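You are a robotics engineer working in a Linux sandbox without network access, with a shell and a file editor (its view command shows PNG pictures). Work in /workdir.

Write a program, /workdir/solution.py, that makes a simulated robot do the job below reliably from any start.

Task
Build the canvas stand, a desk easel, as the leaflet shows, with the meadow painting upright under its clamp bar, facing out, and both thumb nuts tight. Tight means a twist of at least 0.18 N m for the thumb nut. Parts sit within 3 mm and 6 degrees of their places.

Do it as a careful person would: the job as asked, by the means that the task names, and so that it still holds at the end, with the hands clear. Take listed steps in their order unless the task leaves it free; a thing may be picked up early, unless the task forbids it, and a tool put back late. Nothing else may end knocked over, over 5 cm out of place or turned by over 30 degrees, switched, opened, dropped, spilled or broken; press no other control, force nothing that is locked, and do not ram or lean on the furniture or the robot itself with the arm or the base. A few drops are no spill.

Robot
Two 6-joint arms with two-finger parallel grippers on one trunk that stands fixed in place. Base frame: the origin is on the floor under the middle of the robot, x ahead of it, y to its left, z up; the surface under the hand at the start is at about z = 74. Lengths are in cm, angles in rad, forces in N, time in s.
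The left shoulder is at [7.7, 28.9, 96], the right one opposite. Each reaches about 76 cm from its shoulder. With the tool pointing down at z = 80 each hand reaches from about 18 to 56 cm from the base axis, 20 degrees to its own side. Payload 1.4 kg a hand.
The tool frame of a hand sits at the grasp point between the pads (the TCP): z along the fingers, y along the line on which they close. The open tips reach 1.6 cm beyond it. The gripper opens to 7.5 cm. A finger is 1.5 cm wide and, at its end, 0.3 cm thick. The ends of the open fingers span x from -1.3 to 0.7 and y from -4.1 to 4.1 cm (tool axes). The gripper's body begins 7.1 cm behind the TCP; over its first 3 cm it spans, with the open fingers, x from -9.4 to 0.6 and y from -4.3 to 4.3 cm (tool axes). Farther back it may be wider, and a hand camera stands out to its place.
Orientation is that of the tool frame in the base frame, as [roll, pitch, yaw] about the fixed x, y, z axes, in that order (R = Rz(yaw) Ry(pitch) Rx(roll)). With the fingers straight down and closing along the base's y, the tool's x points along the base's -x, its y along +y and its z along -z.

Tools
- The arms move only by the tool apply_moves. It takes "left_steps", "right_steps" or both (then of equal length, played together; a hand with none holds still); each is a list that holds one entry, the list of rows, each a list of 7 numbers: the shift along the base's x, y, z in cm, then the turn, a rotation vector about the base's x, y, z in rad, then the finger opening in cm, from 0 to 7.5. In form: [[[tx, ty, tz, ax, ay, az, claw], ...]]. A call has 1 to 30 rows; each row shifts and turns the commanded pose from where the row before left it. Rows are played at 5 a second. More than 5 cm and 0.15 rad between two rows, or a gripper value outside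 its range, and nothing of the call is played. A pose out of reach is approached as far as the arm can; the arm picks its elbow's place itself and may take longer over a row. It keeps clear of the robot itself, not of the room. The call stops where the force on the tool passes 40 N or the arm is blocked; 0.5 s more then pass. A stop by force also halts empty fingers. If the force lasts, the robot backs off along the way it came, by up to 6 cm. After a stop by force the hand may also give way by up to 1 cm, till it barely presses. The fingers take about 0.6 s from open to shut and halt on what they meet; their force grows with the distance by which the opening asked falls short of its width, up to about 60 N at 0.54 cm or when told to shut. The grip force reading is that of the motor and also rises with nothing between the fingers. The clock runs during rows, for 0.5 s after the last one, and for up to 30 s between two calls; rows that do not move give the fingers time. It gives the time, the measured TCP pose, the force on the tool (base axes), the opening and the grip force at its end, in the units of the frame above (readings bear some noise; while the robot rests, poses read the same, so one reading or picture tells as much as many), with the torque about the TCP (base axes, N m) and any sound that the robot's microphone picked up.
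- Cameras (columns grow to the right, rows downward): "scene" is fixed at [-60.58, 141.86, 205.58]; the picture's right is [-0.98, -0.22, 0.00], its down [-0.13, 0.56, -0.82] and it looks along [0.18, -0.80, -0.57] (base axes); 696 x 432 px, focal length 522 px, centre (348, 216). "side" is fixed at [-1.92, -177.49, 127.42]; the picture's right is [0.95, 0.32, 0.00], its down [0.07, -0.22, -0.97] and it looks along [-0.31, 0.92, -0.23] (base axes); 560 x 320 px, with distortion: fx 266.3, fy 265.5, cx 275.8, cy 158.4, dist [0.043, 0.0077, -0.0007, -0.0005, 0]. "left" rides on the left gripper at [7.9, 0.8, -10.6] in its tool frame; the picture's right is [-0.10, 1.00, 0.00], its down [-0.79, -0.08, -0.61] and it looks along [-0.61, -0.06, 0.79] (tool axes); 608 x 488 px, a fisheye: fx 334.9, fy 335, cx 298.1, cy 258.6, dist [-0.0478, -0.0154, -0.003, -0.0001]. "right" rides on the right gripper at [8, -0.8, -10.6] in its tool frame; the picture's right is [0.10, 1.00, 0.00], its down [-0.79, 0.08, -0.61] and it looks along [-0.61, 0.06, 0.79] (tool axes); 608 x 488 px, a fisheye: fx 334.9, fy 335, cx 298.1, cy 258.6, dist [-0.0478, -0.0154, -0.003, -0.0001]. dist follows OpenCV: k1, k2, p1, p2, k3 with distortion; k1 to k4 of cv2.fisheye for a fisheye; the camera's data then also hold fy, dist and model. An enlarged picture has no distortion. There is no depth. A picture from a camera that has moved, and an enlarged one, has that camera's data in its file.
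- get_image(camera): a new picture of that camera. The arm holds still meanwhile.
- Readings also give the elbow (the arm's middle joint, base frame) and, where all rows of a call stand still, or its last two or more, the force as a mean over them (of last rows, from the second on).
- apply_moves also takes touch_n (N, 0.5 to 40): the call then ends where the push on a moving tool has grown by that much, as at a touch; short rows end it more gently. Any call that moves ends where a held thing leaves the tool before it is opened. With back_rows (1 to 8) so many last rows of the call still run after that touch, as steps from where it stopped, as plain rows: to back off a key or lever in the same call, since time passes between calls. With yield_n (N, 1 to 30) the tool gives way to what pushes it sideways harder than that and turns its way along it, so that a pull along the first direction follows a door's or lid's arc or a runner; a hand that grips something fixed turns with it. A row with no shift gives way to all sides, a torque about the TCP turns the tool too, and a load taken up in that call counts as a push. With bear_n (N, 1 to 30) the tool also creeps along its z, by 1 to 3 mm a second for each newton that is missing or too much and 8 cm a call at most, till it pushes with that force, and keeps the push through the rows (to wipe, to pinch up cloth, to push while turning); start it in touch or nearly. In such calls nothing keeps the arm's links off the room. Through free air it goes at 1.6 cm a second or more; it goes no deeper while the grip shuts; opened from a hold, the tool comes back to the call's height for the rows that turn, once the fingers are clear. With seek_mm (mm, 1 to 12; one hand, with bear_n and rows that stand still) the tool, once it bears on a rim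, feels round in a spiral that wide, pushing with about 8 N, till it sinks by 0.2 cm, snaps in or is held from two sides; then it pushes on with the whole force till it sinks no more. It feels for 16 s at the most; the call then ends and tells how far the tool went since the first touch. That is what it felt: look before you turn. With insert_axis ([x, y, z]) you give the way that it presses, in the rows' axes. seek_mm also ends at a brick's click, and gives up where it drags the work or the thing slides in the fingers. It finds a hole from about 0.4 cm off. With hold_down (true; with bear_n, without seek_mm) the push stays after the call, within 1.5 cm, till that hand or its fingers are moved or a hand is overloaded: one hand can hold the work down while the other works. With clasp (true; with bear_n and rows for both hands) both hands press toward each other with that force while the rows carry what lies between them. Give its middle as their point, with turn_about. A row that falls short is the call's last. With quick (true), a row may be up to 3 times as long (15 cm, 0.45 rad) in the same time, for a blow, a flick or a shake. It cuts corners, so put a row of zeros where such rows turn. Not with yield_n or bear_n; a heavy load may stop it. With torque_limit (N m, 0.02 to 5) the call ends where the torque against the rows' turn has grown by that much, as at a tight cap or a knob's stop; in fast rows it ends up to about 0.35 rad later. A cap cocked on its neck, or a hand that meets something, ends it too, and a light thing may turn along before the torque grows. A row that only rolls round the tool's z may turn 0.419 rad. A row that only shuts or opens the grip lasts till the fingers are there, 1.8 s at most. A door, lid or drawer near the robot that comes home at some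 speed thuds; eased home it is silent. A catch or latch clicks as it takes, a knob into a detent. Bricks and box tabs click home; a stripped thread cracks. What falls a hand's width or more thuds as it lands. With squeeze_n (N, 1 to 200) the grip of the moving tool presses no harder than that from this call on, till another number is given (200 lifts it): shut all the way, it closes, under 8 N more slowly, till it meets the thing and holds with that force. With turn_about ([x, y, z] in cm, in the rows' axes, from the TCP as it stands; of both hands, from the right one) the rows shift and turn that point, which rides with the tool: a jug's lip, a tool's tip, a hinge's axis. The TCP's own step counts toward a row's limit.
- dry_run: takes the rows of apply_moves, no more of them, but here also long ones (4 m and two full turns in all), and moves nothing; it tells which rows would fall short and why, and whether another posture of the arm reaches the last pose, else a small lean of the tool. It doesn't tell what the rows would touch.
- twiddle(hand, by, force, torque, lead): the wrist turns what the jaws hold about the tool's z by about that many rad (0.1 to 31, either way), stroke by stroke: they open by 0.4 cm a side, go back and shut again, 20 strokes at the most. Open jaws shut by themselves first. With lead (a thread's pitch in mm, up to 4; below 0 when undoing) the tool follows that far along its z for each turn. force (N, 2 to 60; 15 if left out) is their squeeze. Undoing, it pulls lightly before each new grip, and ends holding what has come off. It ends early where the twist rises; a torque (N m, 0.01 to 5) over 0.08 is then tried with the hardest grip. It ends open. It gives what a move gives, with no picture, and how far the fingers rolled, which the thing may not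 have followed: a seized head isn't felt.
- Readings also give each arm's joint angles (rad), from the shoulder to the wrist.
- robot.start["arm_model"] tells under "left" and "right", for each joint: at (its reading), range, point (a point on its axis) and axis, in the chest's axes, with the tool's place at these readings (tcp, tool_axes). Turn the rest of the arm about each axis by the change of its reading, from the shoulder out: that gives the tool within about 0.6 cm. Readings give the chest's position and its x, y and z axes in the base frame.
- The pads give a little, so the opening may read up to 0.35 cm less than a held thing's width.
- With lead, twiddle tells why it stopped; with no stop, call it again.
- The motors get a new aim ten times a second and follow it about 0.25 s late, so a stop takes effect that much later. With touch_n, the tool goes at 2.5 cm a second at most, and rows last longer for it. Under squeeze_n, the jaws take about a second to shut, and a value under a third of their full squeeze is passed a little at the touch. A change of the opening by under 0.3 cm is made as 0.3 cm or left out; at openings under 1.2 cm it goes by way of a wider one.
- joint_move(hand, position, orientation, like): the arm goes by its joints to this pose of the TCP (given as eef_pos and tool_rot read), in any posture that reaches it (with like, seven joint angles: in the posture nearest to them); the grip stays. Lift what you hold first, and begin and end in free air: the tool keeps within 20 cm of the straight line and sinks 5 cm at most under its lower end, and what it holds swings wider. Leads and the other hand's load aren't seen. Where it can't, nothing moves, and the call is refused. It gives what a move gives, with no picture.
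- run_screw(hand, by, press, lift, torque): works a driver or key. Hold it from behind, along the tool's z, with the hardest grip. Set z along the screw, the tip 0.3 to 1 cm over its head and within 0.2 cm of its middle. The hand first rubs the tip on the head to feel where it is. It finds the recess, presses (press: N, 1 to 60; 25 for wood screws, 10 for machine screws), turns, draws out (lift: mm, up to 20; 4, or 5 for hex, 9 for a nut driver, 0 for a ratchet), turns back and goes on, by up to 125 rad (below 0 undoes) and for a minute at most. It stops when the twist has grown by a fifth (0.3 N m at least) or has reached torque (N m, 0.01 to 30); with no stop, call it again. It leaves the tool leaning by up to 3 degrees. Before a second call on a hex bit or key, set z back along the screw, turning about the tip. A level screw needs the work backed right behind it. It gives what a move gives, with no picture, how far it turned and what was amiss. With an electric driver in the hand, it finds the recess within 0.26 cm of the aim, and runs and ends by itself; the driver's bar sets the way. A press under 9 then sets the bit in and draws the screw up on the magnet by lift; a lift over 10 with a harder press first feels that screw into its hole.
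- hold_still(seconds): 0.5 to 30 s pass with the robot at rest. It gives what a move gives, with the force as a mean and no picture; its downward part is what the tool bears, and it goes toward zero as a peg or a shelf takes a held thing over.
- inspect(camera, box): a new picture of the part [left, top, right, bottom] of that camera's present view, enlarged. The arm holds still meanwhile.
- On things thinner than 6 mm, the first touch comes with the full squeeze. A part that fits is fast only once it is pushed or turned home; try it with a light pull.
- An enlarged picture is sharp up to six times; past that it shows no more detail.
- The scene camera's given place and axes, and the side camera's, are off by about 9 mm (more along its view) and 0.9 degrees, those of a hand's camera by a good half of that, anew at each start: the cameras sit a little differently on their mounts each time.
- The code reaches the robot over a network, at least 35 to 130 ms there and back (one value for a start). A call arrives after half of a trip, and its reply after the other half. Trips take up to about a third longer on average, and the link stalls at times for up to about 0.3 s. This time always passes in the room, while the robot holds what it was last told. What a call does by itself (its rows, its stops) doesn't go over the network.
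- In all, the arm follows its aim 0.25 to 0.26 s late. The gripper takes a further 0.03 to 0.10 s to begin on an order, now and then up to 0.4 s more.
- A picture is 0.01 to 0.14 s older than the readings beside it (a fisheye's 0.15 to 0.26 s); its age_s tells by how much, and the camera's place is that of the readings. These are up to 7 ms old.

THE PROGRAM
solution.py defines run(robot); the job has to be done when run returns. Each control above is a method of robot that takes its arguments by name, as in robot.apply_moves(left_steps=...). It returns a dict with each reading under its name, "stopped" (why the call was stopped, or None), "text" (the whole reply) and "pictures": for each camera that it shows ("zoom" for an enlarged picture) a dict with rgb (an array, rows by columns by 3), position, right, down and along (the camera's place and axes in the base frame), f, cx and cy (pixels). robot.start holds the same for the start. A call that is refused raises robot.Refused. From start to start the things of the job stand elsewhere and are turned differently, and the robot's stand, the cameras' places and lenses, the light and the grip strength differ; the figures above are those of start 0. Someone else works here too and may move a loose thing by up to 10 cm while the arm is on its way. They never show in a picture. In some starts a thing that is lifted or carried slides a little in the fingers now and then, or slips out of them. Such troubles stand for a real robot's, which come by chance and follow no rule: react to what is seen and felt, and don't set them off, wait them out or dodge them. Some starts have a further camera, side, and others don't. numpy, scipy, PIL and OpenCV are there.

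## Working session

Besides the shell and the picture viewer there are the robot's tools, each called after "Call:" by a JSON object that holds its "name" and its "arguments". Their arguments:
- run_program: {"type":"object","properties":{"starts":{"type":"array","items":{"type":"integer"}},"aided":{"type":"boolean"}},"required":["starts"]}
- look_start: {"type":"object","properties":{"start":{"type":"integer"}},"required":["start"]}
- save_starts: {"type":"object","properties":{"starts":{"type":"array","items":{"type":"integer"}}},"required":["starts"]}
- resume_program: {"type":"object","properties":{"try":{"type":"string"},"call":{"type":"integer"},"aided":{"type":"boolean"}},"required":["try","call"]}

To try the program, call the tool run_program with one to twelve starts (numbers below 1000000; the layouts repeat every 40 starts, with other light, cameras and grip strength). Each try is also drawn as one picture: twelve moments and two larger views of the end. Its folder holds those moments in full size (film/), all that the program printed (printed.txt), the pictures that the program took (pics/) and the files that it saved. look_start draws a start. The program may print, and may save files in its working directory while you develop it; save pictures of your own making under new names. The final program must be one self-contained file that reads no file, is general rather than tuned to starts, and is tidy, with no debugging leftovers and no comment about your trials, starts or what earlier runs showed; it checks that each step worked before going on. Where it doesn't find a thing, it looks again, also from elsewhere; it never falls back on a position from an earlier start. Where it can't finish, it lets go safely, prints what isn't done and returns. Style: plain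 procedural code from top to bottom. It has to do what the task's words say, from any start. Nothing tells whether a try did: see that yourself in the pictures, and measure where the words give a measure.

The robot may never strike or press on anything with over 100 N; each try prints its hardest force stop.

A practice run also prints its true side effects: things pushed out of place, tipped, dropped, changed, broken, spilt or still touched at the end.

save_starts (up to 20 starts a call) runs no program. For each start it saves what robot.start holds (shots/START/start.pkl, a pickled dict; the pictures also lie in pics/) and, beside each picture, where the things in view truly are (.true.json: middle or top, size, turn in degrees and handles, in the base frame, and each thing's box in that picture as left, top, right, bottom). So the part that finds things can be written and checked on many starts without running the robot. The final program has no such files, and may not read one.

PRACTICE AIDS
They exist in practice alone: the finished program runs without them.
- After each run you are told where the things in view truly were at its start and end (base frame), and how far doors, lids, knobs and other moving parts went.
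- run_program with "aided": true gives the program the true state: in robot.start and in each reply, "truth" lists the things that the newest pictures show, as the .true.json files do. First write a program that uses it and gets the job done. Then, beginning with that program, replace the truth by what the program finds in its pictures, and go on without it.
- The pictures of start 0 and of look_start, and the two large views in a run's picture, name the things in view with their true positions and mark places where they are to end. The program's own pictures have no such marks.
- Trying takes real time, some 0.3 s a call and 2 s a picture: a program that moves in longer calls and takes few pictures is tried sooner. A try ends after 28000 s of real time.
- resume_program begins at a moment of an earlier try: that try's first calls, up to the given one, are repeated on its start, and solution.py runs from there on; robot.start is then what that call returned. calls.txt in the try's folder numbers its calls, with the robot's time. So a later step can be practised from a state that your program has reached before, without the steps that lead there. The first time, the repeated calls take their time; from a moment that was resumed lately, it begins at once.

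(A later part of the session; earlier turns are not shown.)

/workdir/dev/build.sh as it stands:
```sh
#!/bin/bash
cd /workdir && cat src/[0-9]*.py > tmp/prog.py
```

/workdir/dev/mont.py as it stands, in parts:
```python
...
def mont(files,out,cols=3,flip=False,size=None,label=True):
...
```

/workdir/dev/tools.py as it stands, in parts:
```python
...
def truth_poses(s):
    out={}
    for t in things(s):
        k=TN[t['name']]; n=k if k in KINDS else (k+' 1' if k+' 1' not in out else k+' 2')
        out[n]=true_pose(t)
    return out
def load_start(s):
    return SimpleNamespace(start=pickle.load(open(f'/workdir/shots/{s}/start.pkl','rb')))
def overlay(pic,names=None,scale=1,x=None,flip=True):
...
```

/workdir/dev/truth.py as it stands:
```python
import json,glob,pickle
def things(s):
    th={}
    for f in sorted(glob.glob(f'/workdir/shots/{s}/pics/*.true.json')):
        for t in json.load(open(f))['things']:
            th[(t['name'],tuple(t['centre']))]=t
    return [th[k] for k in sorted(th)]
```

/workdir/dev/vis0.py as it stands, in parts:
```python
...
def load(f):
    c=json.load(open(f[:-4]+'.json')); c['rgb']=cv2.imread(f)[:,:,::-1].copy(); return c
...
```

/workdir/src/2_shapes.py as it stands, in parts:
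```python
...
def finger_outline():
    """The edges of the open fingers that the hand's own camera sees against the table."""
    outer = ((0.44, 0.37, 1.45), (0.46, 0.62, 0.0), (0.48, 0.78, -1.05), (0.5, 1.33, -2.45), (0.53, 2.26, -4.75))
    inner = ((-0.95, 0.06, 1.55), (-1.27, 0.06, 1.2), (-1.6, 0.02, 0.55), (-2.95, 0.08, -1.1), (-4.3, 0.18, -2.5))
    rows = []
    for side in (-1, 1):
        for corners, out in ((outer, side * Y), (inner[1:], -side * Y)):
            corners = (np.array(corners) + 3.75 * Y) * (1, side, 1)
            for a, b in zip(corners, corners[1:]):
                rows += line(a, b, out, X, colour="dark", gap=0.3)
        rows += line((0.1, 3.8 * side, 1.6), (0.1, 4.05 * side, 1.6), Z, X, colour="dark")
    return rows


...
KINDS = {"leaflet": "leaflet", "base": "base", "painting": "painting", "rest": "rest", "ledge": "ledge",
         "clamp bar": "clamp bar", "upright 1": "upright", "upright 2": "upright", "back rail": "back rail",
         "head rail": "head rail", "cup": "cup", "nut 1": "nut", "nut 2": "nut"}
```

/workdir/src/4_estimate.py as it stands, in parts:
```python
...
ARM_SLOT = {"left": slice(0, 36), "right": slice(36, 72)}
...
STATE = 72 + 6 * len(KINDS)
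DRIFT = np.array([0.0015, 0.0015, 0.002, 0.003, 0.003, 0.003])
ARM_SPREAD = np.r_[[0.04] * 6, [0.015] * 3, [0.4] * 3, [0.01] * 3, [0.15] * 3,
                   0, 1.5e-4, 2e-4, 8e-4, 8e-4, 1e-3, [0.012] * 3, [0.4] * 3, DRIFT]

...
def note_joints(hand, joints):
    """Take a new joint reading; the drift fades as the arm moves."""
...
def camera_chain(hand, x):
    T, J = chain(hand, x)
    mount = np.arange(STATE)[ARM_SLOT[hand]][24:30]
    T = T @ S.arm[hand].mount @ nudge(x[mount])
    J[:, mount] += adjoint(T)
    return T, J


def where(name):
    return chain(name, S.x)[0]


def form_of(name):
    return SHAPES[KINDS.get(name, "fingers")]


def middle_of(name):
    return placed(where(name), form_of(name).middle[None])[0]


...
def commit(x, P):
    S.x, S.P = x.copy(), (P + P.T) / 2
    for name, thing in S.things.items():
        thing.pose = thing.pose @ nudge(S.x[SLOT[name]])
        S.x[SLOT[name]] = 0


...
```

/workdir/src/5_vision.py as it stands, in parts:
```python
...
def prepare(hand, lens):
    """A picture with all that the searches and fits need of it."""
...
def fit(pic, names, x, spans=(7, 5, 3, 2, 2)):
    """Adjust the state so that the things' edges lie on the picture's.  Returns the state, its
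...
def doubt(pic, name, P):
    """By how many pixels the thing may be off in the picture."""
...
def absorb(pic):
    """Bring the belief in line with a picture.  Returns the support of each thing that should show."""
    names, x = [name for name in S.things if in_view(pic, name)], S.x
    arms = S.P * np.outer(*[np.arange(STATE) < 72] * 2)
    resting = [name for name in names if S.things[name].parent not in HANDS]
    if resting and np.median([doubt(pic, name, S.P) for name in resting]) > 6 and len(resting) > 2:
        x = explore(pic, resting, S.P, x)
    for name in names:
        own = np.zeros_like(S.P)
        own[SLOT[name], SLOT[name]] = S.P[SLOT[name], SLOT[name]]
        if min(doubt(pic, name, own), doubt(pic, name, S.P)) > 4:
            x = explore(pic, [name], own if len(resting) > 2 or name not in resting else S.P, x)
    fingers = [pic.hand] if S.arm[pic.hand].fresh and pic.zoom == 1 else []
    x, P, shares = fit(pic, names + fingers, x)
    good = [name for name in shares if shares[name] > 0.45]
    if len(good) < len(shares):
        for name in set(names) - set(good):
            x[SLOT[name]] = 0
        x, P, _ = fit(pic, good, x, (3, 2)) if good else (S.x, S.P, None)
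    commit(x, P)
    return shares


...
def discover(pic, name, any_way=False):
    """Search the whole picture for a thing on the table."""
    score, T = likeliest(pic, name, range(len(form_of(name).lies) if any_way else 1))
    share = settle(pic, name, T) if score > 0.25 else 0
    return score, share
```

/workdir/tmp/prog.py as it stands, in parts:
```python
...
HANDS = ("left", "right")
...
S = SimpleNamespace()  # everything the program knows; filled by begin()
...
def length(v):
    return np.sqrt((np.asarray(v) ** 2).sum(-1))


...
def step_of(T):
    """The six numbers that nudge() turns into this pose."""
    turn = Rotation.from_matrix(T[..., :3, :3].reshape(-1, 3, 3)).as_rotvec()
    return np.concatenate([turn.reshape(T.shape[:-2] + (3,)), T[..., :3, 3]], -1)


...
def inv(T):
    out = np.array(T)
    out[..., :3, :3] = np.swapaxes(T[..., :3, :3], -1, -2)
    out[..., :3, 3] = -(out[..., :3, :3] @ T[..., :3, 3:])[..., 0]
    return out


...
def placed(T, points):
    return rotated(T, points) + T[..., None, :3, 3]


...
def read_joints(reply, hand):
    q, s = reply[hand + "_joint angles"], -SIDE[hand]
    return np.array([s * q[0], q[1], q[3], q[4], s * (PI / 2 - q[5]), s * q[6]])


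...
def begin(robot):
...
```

View /workdir/tmp/a.png

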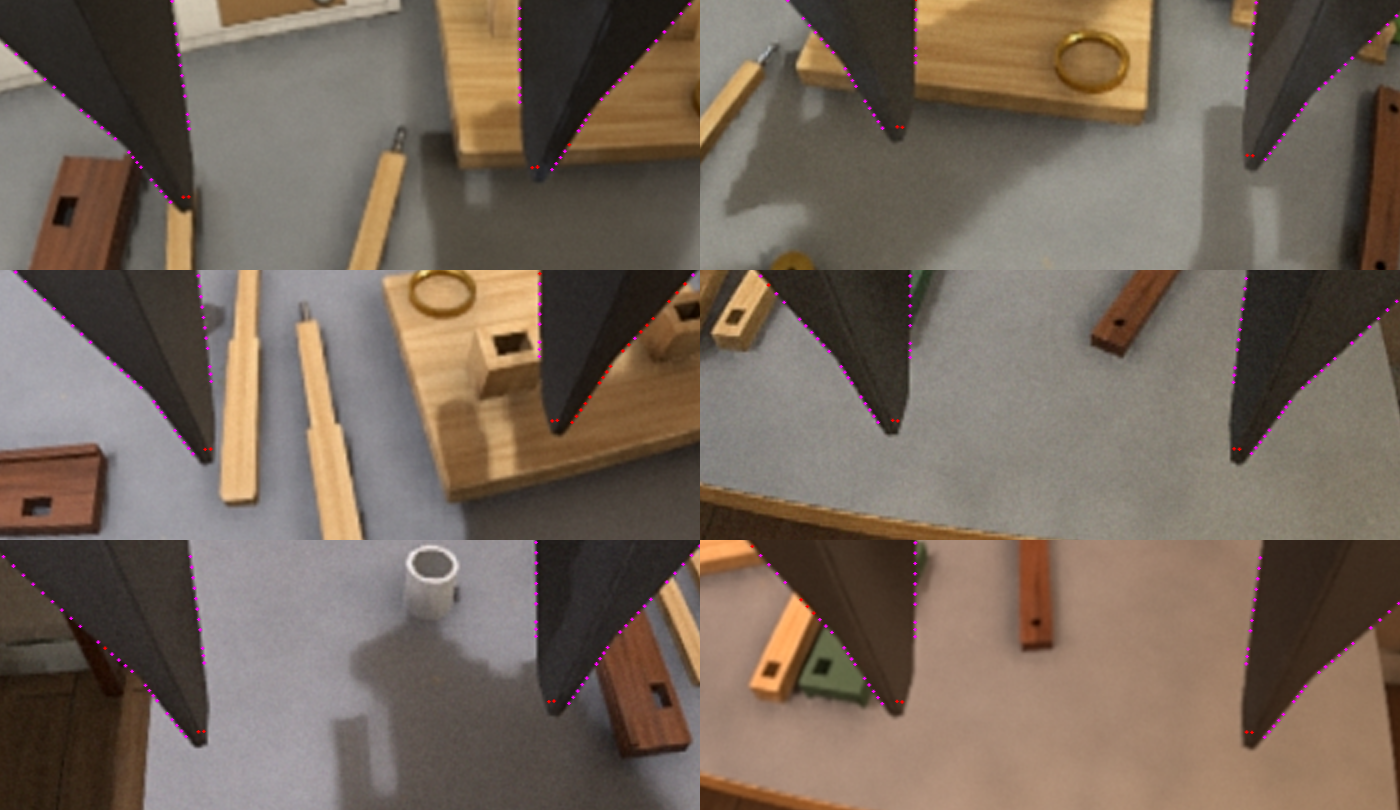

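```bash
cd /workdir && sed -i 's/line((0.1, 3.8 \* side, 1.6), (0.1, 4.05 \* side, 1.6)/line((0.42, 3.8 * side, 1.6), (0.42, 4.05 * side, 1.6)/' src/2_shapes.py && python3 - <<'E'
s=open('/workdir/src/2_shapes.py').read()
s=s.replace("inner = ((-0.95, 0.06, 1.55), (-1.27","inner = ((-1.27").replace("(inner[1:], -side","(inner, -side")
open('/workdir/src/2_shapes.py','w').write(s)
s=open('/workdir/src/4_estimate.py').read()
s=s.replace("[0.012] * 3, [0.4] * 3, DRIFT]","[0.008] * 3, 0.3, 0.35, 0.6, DRIFT]")
open('/workdir/src/4_estimate.py','w').write(s)
s=open('/workdir/src/5_vision.py').read()
s=s.replace("""    fingers = [pic.hand] if S.arm[pic.hand].fresh and pic.zoom == 1 else []
    x, P, shares = fit(pic, names + fingers, x)""","""    x, P, shares = fit(pic, names, x)""")
s=s.replace("    arms = S.P * np.outer(*[np.arange(STATE) < 72] * 2)\n","")
open('/workdir/src/5_vision.py','w').write(s)
E
dev/build.sh; cat > dev/t3.py <<'E'
from tools import *
L=pickle.load(open('/workdir/runs/006_start11/log.pkl','rb'))
rb=load_start(11); rb.start=dict(rb.start); 
import json
def loadpic(f):
    c=json.load(open(f[:-4]+'.json')); c['rgb']=cv2.imread(f)[:,:,::-1].copy(); return c
begin(rb); tp=truth_poses(11)
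for h in HANDS:
    pic=prepare(h,rb.start['pictures'][h])
    if len(sys.argv)<2: x,P,sh=fit(pic,[h],S.x,(28,20,14,9,6,4,3,2)); commit(x,P)
    pic=prepare(h,rb.start['pictures'][h]); print(absorb(pic))
    for n in list(KINDS)[1:]:
        if n!='rest' and n not in S.things: discover(pic,n)
    print(h,S.x[ARM_SLOT[h]][24:30])
ims=[]
for i,e in enumerate(L):
    h=e['h']; note_joints(h,read_joints(e['read'],h)); S.arm[h].opening=e['read'][h+'_grip_width']
    if h=='left' and L[i-1]['h']=='right': note_joints('right',np.array([-1,-.3,1.9,1.2,0,0]))
    t0=time.time(); pic=prepare(h,e['cam']); C0=camera_chain(h,S.x)[0]; T0=where(h); B0=where('base')
    d=np.median([doubt(pic,n,S.P) for n in S.things])
    sh=absorb(pic); st=step_of(inv(inv(B0)@T0)@inv(where('base'))@where(h))
    print(i,h[0],e['tag'],'doubt %.1f'%d,'innov deg %.2f cm %.2f'%(np.degrees(length(st[:3])),length(st[3:])),' '.join('%s:%.0f'%(k[:2],v*10) for k,v in sh.items()),round(time.time()-t0,1))
    if i in (0,1,5,51,52,60): ims.append(overlay(pic))
for h in HANDS: print(h,'\n',S.x[ARM_SLOT[h]].reshape(6,6)*np.array([1,1,1,1000,1,1])[:,None],'\n',np.sqrt(np.diag(S.P))[ARM_SLOT[h]].reshape(6,6)*np.array([1,1,1,1000,1,1])[:,None])
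for n in S.things: print(n,middle_of(n),[placed(T,form_of(n).middle[None])[0] for k,T in tp.items() if KINDS[k]==KINDS[n]])
mont(ims,'/workdir/tmp/a.png',3)
E
python3 dev/t3.py
```

```text
{}
left [ 0.002  0.001  0.002  0.209 -0.603 -0.105]
{'base': np.float64(0.787583608203139), 'painting': np.float64(0.8603016957640648), 'ledge': np.float64(0.6578400534532732), 'clamp bar': np.float64(0.9696969696969697), 'upright 1': np.float64(0.9382339302036498), 'upright 2': np.float64(0.8340492186446985), 'back rail': np.float64(0.7777777777777778), 'head rail': np.float64(0.9063748067710549), 'cup': np.float64(0.47916819415852335), 'nut 1': np.float64(0.8265684538699211), 'nut 2': np.float64(0.8936170212765957)}
right [ 0.01   0.006 -0.003  0.188 -0.132 -0.01 ]
0 r view doubt 9.2 innov deg 0.48 cm 0.45 ba:7 le:8 up:6 up:5 1.5
1 r view doubt 7.2 innov deg 0.57 cm 0.43 ba:5 pa:1 cl:9 up:8 up:5 ba:9 he:9 nu:8 nu:7 2.0
2 r view doubt 4.3 innov deg 0.92 cm 0.23 ba:8 pa:7 le:7 up:9 up:9 ba:10 cu:4 nu:9 nu:10 0.4
3 r view doubt 3.6 innov deg 0.29 cm 0.15 ba:8 pa:2 le:8 cl:9 up:8 up:9 ba:9 he:10 nu:9 0.6
4 r view doubt 3.2 innov deg 0.19 cm 0.08 ba:7 pa:0 le:7 up:8 up:6 ba:9 nu:8 nu:9 0.4
5 r view doubt 2.9 innov deg 0.34 cm 0.29 ba:8 pa:7 le:8 cl:7 up:9 up:8 ba:10 cu:9 nu:8 nu:9 0.4
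6 r view doubt 2.6 innov deg 0.17 cm 0.08 ba:8 pa:1 le:4 cl:8 up:9 up:8 ba:9 cu:8 nu:9 nu:7 0.4
7 r view doubt 2.7 innov deg 0.18 cm 0.11 ba:8 le:8 cl:10 up:9 up:7 ba:8 cu:7 nu:8 nu:10 0.4
8 r view doubt 2.4 innov deg 0.24 cm 0.16 ba:8 pa:7 le:8 cl:9 up:9 up:8 ba:10 cu:10 nu:7 nu:9 0.4
9 r view doubt 2.6 innov deg 0.23 cm 0.11 ba:8 pa:1 le:7 cl:9 up:9 up:8 ba:8 cu:7 nu:8 nu:9 0.5
10 r view doubt 2.6 innov deg 0.45 cm 0.22 ba:7 pa:4 le:8 cl:10 up:8 up:6 ba:8 he:9 nu:6 0.4
11 r view doubt 2.7 innov deg 0.16 cm 0.10 ba:7 pa:2 le:7 cl:9 up:9 up:8 ba:9 cu:8 nu:8 nu:8 0.6
12 r view doubt 2.4 innov deg 0.20 cm 0.10 ba:7 le:7 up:9 up:9 ba:10 nu:9 0.3
13 r view doubt 2.3 innov deg 0.25 cm 0.10 ba:8 pa:7 le:8 cl:9 up:9 up:8 ba:8 he:9 cu:9 nu:9 nu:9 0.4
14 r view doubt 2.3 innov deg 0.28 cm 0.18 ba:8 pa:2 le:8 cl:10 up:7 up:6 he:9 nu:8 0.4
15 r view doubt 2.4 innov deg 0.15 cm 0.09 ba:7 le:8 cl:9 up:9 up:8 ba:8 cu:5 nu:9 nu:8 0.4
16 r view doubt 2.8 innov deg 0.18 cm 0.11 ba:8 pa:6 le:8 cl:9 up:8 up:7 he:9 nu:9 0.3
17 r view doubt 2.3 innov deg 0.17 cm 0.06 ba:8 pa:2 cl:9 ba:10 he:0 nu:8 0.3
18 r view doubt 2.7 innov deg 0.16 cm 0.08 ba:7 pa:4 le:8 cl:9 up:8 up:7 nu:9 0.4
19 r view doubt 2.7 innov deg 0.10 cm 0.03 ba:7 pa:8 cl:10 up:7 up:5 ba:8 he:10 nu:8 0.3
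20 r view doubt 2.4 innov deg 0.19 cm 0.05 ba:8 pa:7 le:7 cl:9 up:9 up:7 ba:9 he:9 cu:7 nu:9 0.4
21 r view doubt 2.5 innov deg 0.05 cm 0.04 ba:7 pa:8 le:8 cl:10 up:9 up:6 ba:9 he:9 nu:9 0.4
22 r fine doubt 2.2 innov deg 0.11 cm 0.08 ba:7 pa:2 le:7 cl:9 up:7 up:7 ba:8 he:9 cu:8 nu:9 nu:9 0.5
23 r fine doubt 0.5 innov deg 0.18 cm 0.09 ba:8 pa:2 le:7 cl:9 up:8 up:7 ba:8 he:9 cu:8 nu:9 nu:9 0.5
24 r fine doubt 0.7 innov deg 0.11 cm 0.04 ba:8 pa:2 le:7 cl:9 up:8 up:7 ba:8 he:9 cu:7 nu:9 nu:9 0.5
25 r fine doubt 0.8 innov deg 0.06 cm 0.03 ba:7 pa:2 le:7 cl:9 up:8 up:7 ba:8 he:9 cu:8 nu:9 nu:9 0.5
26 r fine doubt 0.3 innov deg 0.01 cm 0.01 ba:7 pa:1 le:7 cl:9 up:8 up:6 ba:7 he:9 cu:8 nu:9 nu:9 0.5
27 r fine doubt 0.4 innov deg 0.06 cm 0.02 ba:7 pa:2 le:6 cl:9 up:8 up:7 ba:8 he:9 cu:8 nu:9 nu:9 0.5
28 r fine doubt 0.6 innov deg 0.12 cm 0.04 ba:7 pa:2 le:7 cl:9 up:9 up:7 ba:7 he:9 cu:8 nu:9 nu:9 0.5
29 r fine doubt 0.7 innov deg 0.09 cm 0.05 ba:7 pa:2 le:7 cl:9 up:9 up:7 ba:7 he:9 cu:8 nu:9 nu:9 0.5
30 r fine doubt 0.7 innov deg 0.10 cm 0.04 ba:7 pa:2 le:7 cl:9 up:8 up:7 ba:8 he:9 cu:7 nu:9 nu:9 0.5
31 r fine doubt 0.7 innov deg 0.22 cm 0.09 ba:8 pa:3 le:7 cl:9 up:8 up:8 ba:8 he:9 cu:7 nu:8 nu:9 0.5
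32 r fine doubt 0.5 innov deg 0.11 cm 0.05 ba:7 pa:2 le:6 cl:9 up:9 up:7 ba:8 he:9 cu:7 nu:9 nu:9 0.5
33 r fine doubt 0.6 innov deg 0.15 cm 0.07 ba:7 pa:2 le:7 cl:9 up:9 up:7 ba:8 he:9 cu:7 nu:9 nu:9 0.7
34 r fine doubt 0.5 innov deg 0.11 cm 0.04 ba:7 pa:2 le:7 cl:9 up:8 up:7 ba:8 he:9 cu:7 nu:8 nu:9 0.5
35 r fine doubt 0.5 innov deg 0.14 cm 0.06 ba:8 pa:2 le:7 cl:9 up:8 up:7 ba:8 he:9 cu:8 nu:9 nu:9 0.5
36 r fine doubt 0.5 innov deg 0.16 cm 0.06 ba:8 pa:2 le:7 cl:9 up:8 up:7 ba:8 he:9 cu:7 nu:8 nu:9 0.5
37 r fine doubt 0.3 innov deg 0.02 cm 0.01 ba:8 pa:2 le:7 cl:9 up:8 up:7 ba:8 he:9 cu:8 nu:8 nu:9 0.5
38 r fine doubt 0.7 innov deg 0.21 cm 0.08 ba:8 pa:2 le:6 cl:9 up:8 up:7 ba:9 he:9 cu:7 nu:9 nu:9 0.6
39 r fine doubt 0.6 innov deg 0.02 cm 0.04 ba:8 pa:2 le:7 cl:8 up:8 up:7 ba:8 he:9 cu:7 nu:9 nu:9 0.5
40 r fine doubt 0.3 innov deg 0.02 cm 0.01 ba:8 pa:2 le:7 cl:9 up:8 up:8 ba:8 he:9 cu:6 nu:9 nu:9 0.5
41 r fine doubt 0.5 innov deg 0.05 cm 0.03 ba:7 pa:2 le:7 cl:9 up:8 up:7 ba:8 he:9 cu:8 nu:9 nu:9 0.5
42 r fine doubt 0.3 innov deg 0.01 cm 0.01 ba:7 pa:2 le:7 cl:9 up:8 up:7 ba:8 he:9 cu:8 nu:9 nu:9 0.5
43 r fine doubt 0.5 innov deg 0.17 cm 0.07 ba:7 pa:2 le:7 cl:9 up:8 up:7 ba:8 he:9 cu:7 nu:9 nu:9 0.6
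44 r fine doubt 0.7 innov deg 0.05 cm 0.02 ba:7 pa:2 le:7 cl:9 up:9 up:7 ba:8 he:9 cu:8 nu:9 nu:9 0.5
45 r fine doubt 0.4 innov deg 0.04 cm 0.02 ba:7 pa:2 le:7 cl:9 up:8 up:7 ba:8 he:9 cu:8 nu:9 nu:9 0.6
46 r fine doubt 0.5 innov deg 0.09 cm 0.04 ba:7 pa:2 le:7 cl:9 up:8 up:7 ba:8 he:9 cu:8 nu:9 nu:9 0.6
47 r fine doubt 0.5 innov deg 0.12 cm 0.05 ba:8 pa:2 le:7 cl:9 up:8 up:7 ba:8 he:9 cu:8 nu:9 nu:9 0.5
48 r fine doubt 0.8 innov deg 0.10 cm 0.04 ba:7 pa:2 le:7 cl:9 up:9 up:8 ba:8 he:9 cu:7 nu:9 nu:9 0.5
49 r fine doubt 0.4 innov deg 0.04 cm 0.01 ba:7 pa:2 le:7 cl:9 up:9 up:7 ba:8 he:9 cu:7 nu:9 nu:9 0.6
50 l view doubt 7.3 innov deg 0.46 cm 0.53 ba:7 pa:7 le:7 cl:8 up:8 up:7 ba:9 nu:9 0.8
51 l view doubt 5.3 innov deg 0.67 cm 0.26 ba:7 pa:4 cl:9 ba:9 he:9 nu:9 0.4
52 l view doubt 5.1 innov deg 0.24 cm 0.19 ba:7 pa:4 cl:9 up:6 up:3 ba:9 nu:6 nu:8 0.4
53 l view doubt 3.0 innov deg 0.21 cm 0.11 ba:7 pa:4 le:7 cl:9 up:9 up:7 ba:10 cu:5 nu:9 nu:8 0.5
54 l view doubt 2.8 innov deg 0.19 cm 0.12 ba:7 pa:4 cl:9 up:6 up:5 ba:10 he:10 nu:9 0.5
55 l view doubt 3.8 innov deg 0.28 cm 0.03 ba:6 pa:2 cl:10 ba:8 he:8 nu:9 0.4
56 l view doubt 2.9 innov deg 0.23 cm 0.09 ba:6 pa:4 cl:9 up:6 ba:8 he:8 nu:8 nu:8 0.6
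57 l view doubt 2.5 innov deg 0.14 cm 0.08 ba:7 pa:3 le:9 cl:10 up:6 up:8 ba:7 he:9 cu:4 nu:2 nu:8 0.6
58 l view doubt 2.4 innov deg 0.49 cm 0.21 ba:7 pa:1 cl:9 up:9 up:8 ba:8 nu:8 0.4
59 l view doubt 2.3 innov deg 0.36 cm 0.17 ba:7 pa:3 le:0 cl:9 up:9 up:7 ba:9 cu:6 nu:7 nu:7 0.5
60 l view doubt 2.3 innov deg 0.23 cm 0.21 ba:8 pa:3 cl:9 up:9 up:2 ba:8 he:9 nu:8 0.6
61 l view doubt 2.2 innov deg 0.45 cm 0.20 ba:7 pa:2 le:7 cl:8 up:9 up:7 ba:8 cu:2 nu:8 nu:8 0.5
62 l view doubt 2.0 innov deg 0.19 cm 0.06 ba:6 pa:3 cl:9 up:5 ba:9 he:9 nu:8 0.4
63 l view doubt 2.4 innov deg 0.13 cm 0.15 ba:6 pa:4 le:8 cl:9 up:9 up:8 ba:9 he:9 cu:5 nu:9 nu:6 0.6
64 l view doubt 2.5 innov deg 0.29 cm 0.18 ba:8 pa:4 cl:9 up:3 ba:10 nu:8 0.3
65 l view doubt 2.6 innov deg 0.20 cm 0.12 ba:7 pa:5 le:7 cl:8 up:8 up:7 ba:10 cu:6 nu:8 nu:9 0.4
66 l view doubt 2.3 innov deg 0.23 cm 0.19 ba:9 pa:3 le:7 cl:9 up:9 up:7 ba:8 nu:9 nu:9 0.4
67 l view doubt 2.3 innov deg 0.13 cm 0.07 ba:7 le:8 up:9 up:8 ba:9 cu:4 nu:8 nu:7 0.4
68 l view doubt 1.9 innov deg 0.23 cm 0.13 ba:7 le:8 up:9 up:8 ba:8 nu:8 nu:7 0.3
69 l view doubt 2.5 innov deg 0.13 cm 0.12 ba:7 le:8 up:9 up:8 ba:7 cu:5 nu:8 nu:7 0.4
70 l view doubt 2.3 innov deg 0.23 cm 0.09 ba:8 le:8 up:8 up:8 ba:8 cu:4 nu:7 nu:7 0.5
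71 l view doubt 2.5 innov deg 0.18 cm 0.08 ba:8 le:8 up:8 up:8 ba:8 cu:5 nu:7 nu:8 0.3
72 l fine doubt 2.4 innov deg 0.16 cm 0.12 ba:8 pa:6 le:6 cl:8 up:8 up:6 ba:10 cu:4 nu:7 nu:8 0.5
left 
 [[-0.007 -0.001 -0.004 -0.012 -0.018  0.054]
 [ 0.004 -0.    -0.001 -0.252  0.432  0.048]
 [ 0.001 -0.     0.003  0.103  0.014 -0.214]
 [ 0.     0.035  0.035  0.874  0.581 -0.118]
 [ 0.003  0.001  0.002  0.218 -0.594 -0.127]
 [-0.001  0.001  0.    -0.002 -0.002  0.   ]] 
 [[0.014 0.005 0.009 0.003 0.001 0.011]
 [0.002 0.003 0.014 0.1   0.127 0.108]
 [0.004 0.004 0.009 0.036 0.051 0.055]
 [0.    0.028 0.167 0.313 0.545 0.91 ]
 [0.004 0.005 0.004 0.089 0.054 0.045]
 [0.001 0.001 0.002 0.001 0.001 0.001]]
right 
 [[-0.003 -0.002 -0.014  0.037 -0.035 -0.018]
 [-0.002 -0.001 -0.    -0.027  0.676 -0.174]
 [-0.003  0.006 -0.002  0.153  0.03  -0.096]
 [ 0.     0.064  0.111  0.919  0.672 -0.08 ]
 [ 0.011  0.007 -0.003  0.175 -0.117 -0.026]
 [ 0.     0.    -0.     0.    -0.     0.   ]] 
 [[0.014 0.005 0.009 0.003 0.001 0.011]
 [0.002 0.003 0.014 0.114 0.124 0.117]
 [0.004 0.004 0.009 0.038 0.053 0.057]
 [0.    0.025 0.175 0.279 0.589 0.829]
 [0.004 0.005 0.004 0.089 0.054 0.044]
 [0.001 0.001 0.002 0.003 0.003 0.003]]
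base [44.876  0.772 77.24 ] [array([45.2  ,  0.7  , 77.182])]
painting [ 52.634 -27.376  80.551] [array([ 52.5, -26.5,  81.3])]
ledge [47.12  34.506 75.035] [array([47.   , 34.3  , 75.031])]
clamp bar [ 37.649 -20.945  74.989] [array([ 38.3  , -21.   ,  74.991])]
upright 1 [43.749 17.87  74.578] [array([43.387, 22.   , 74.6  ]), array([43.887, 17.702, 74.6  ])]
upright 2 [43.388 22.201 74.587] [array([43.387, 22.   , 74.6  ]), array([43.887, 17.702, 74.6  ])]
back rail [29.787  2.528 74.906] [array([30.2  ,  2.3  , 74.891])]
head rail [ 35.299 -34.035  74.559] [array([ 36.1  , -34.1  ,  74.591])]
cup [32.916 35.104 76.024] [array([32.8, 34.3, 76.1])]
nut 1 [27.359 19.773 74.695] [array([27.5, 19.4, 74.7]), array([60.5, -1.4, 74.7])]
nut 2 [60.198 -1.593 74.636] [array([27.5, 19.4, 74.7]), array([60.5, -1.4, 74.7])]
```

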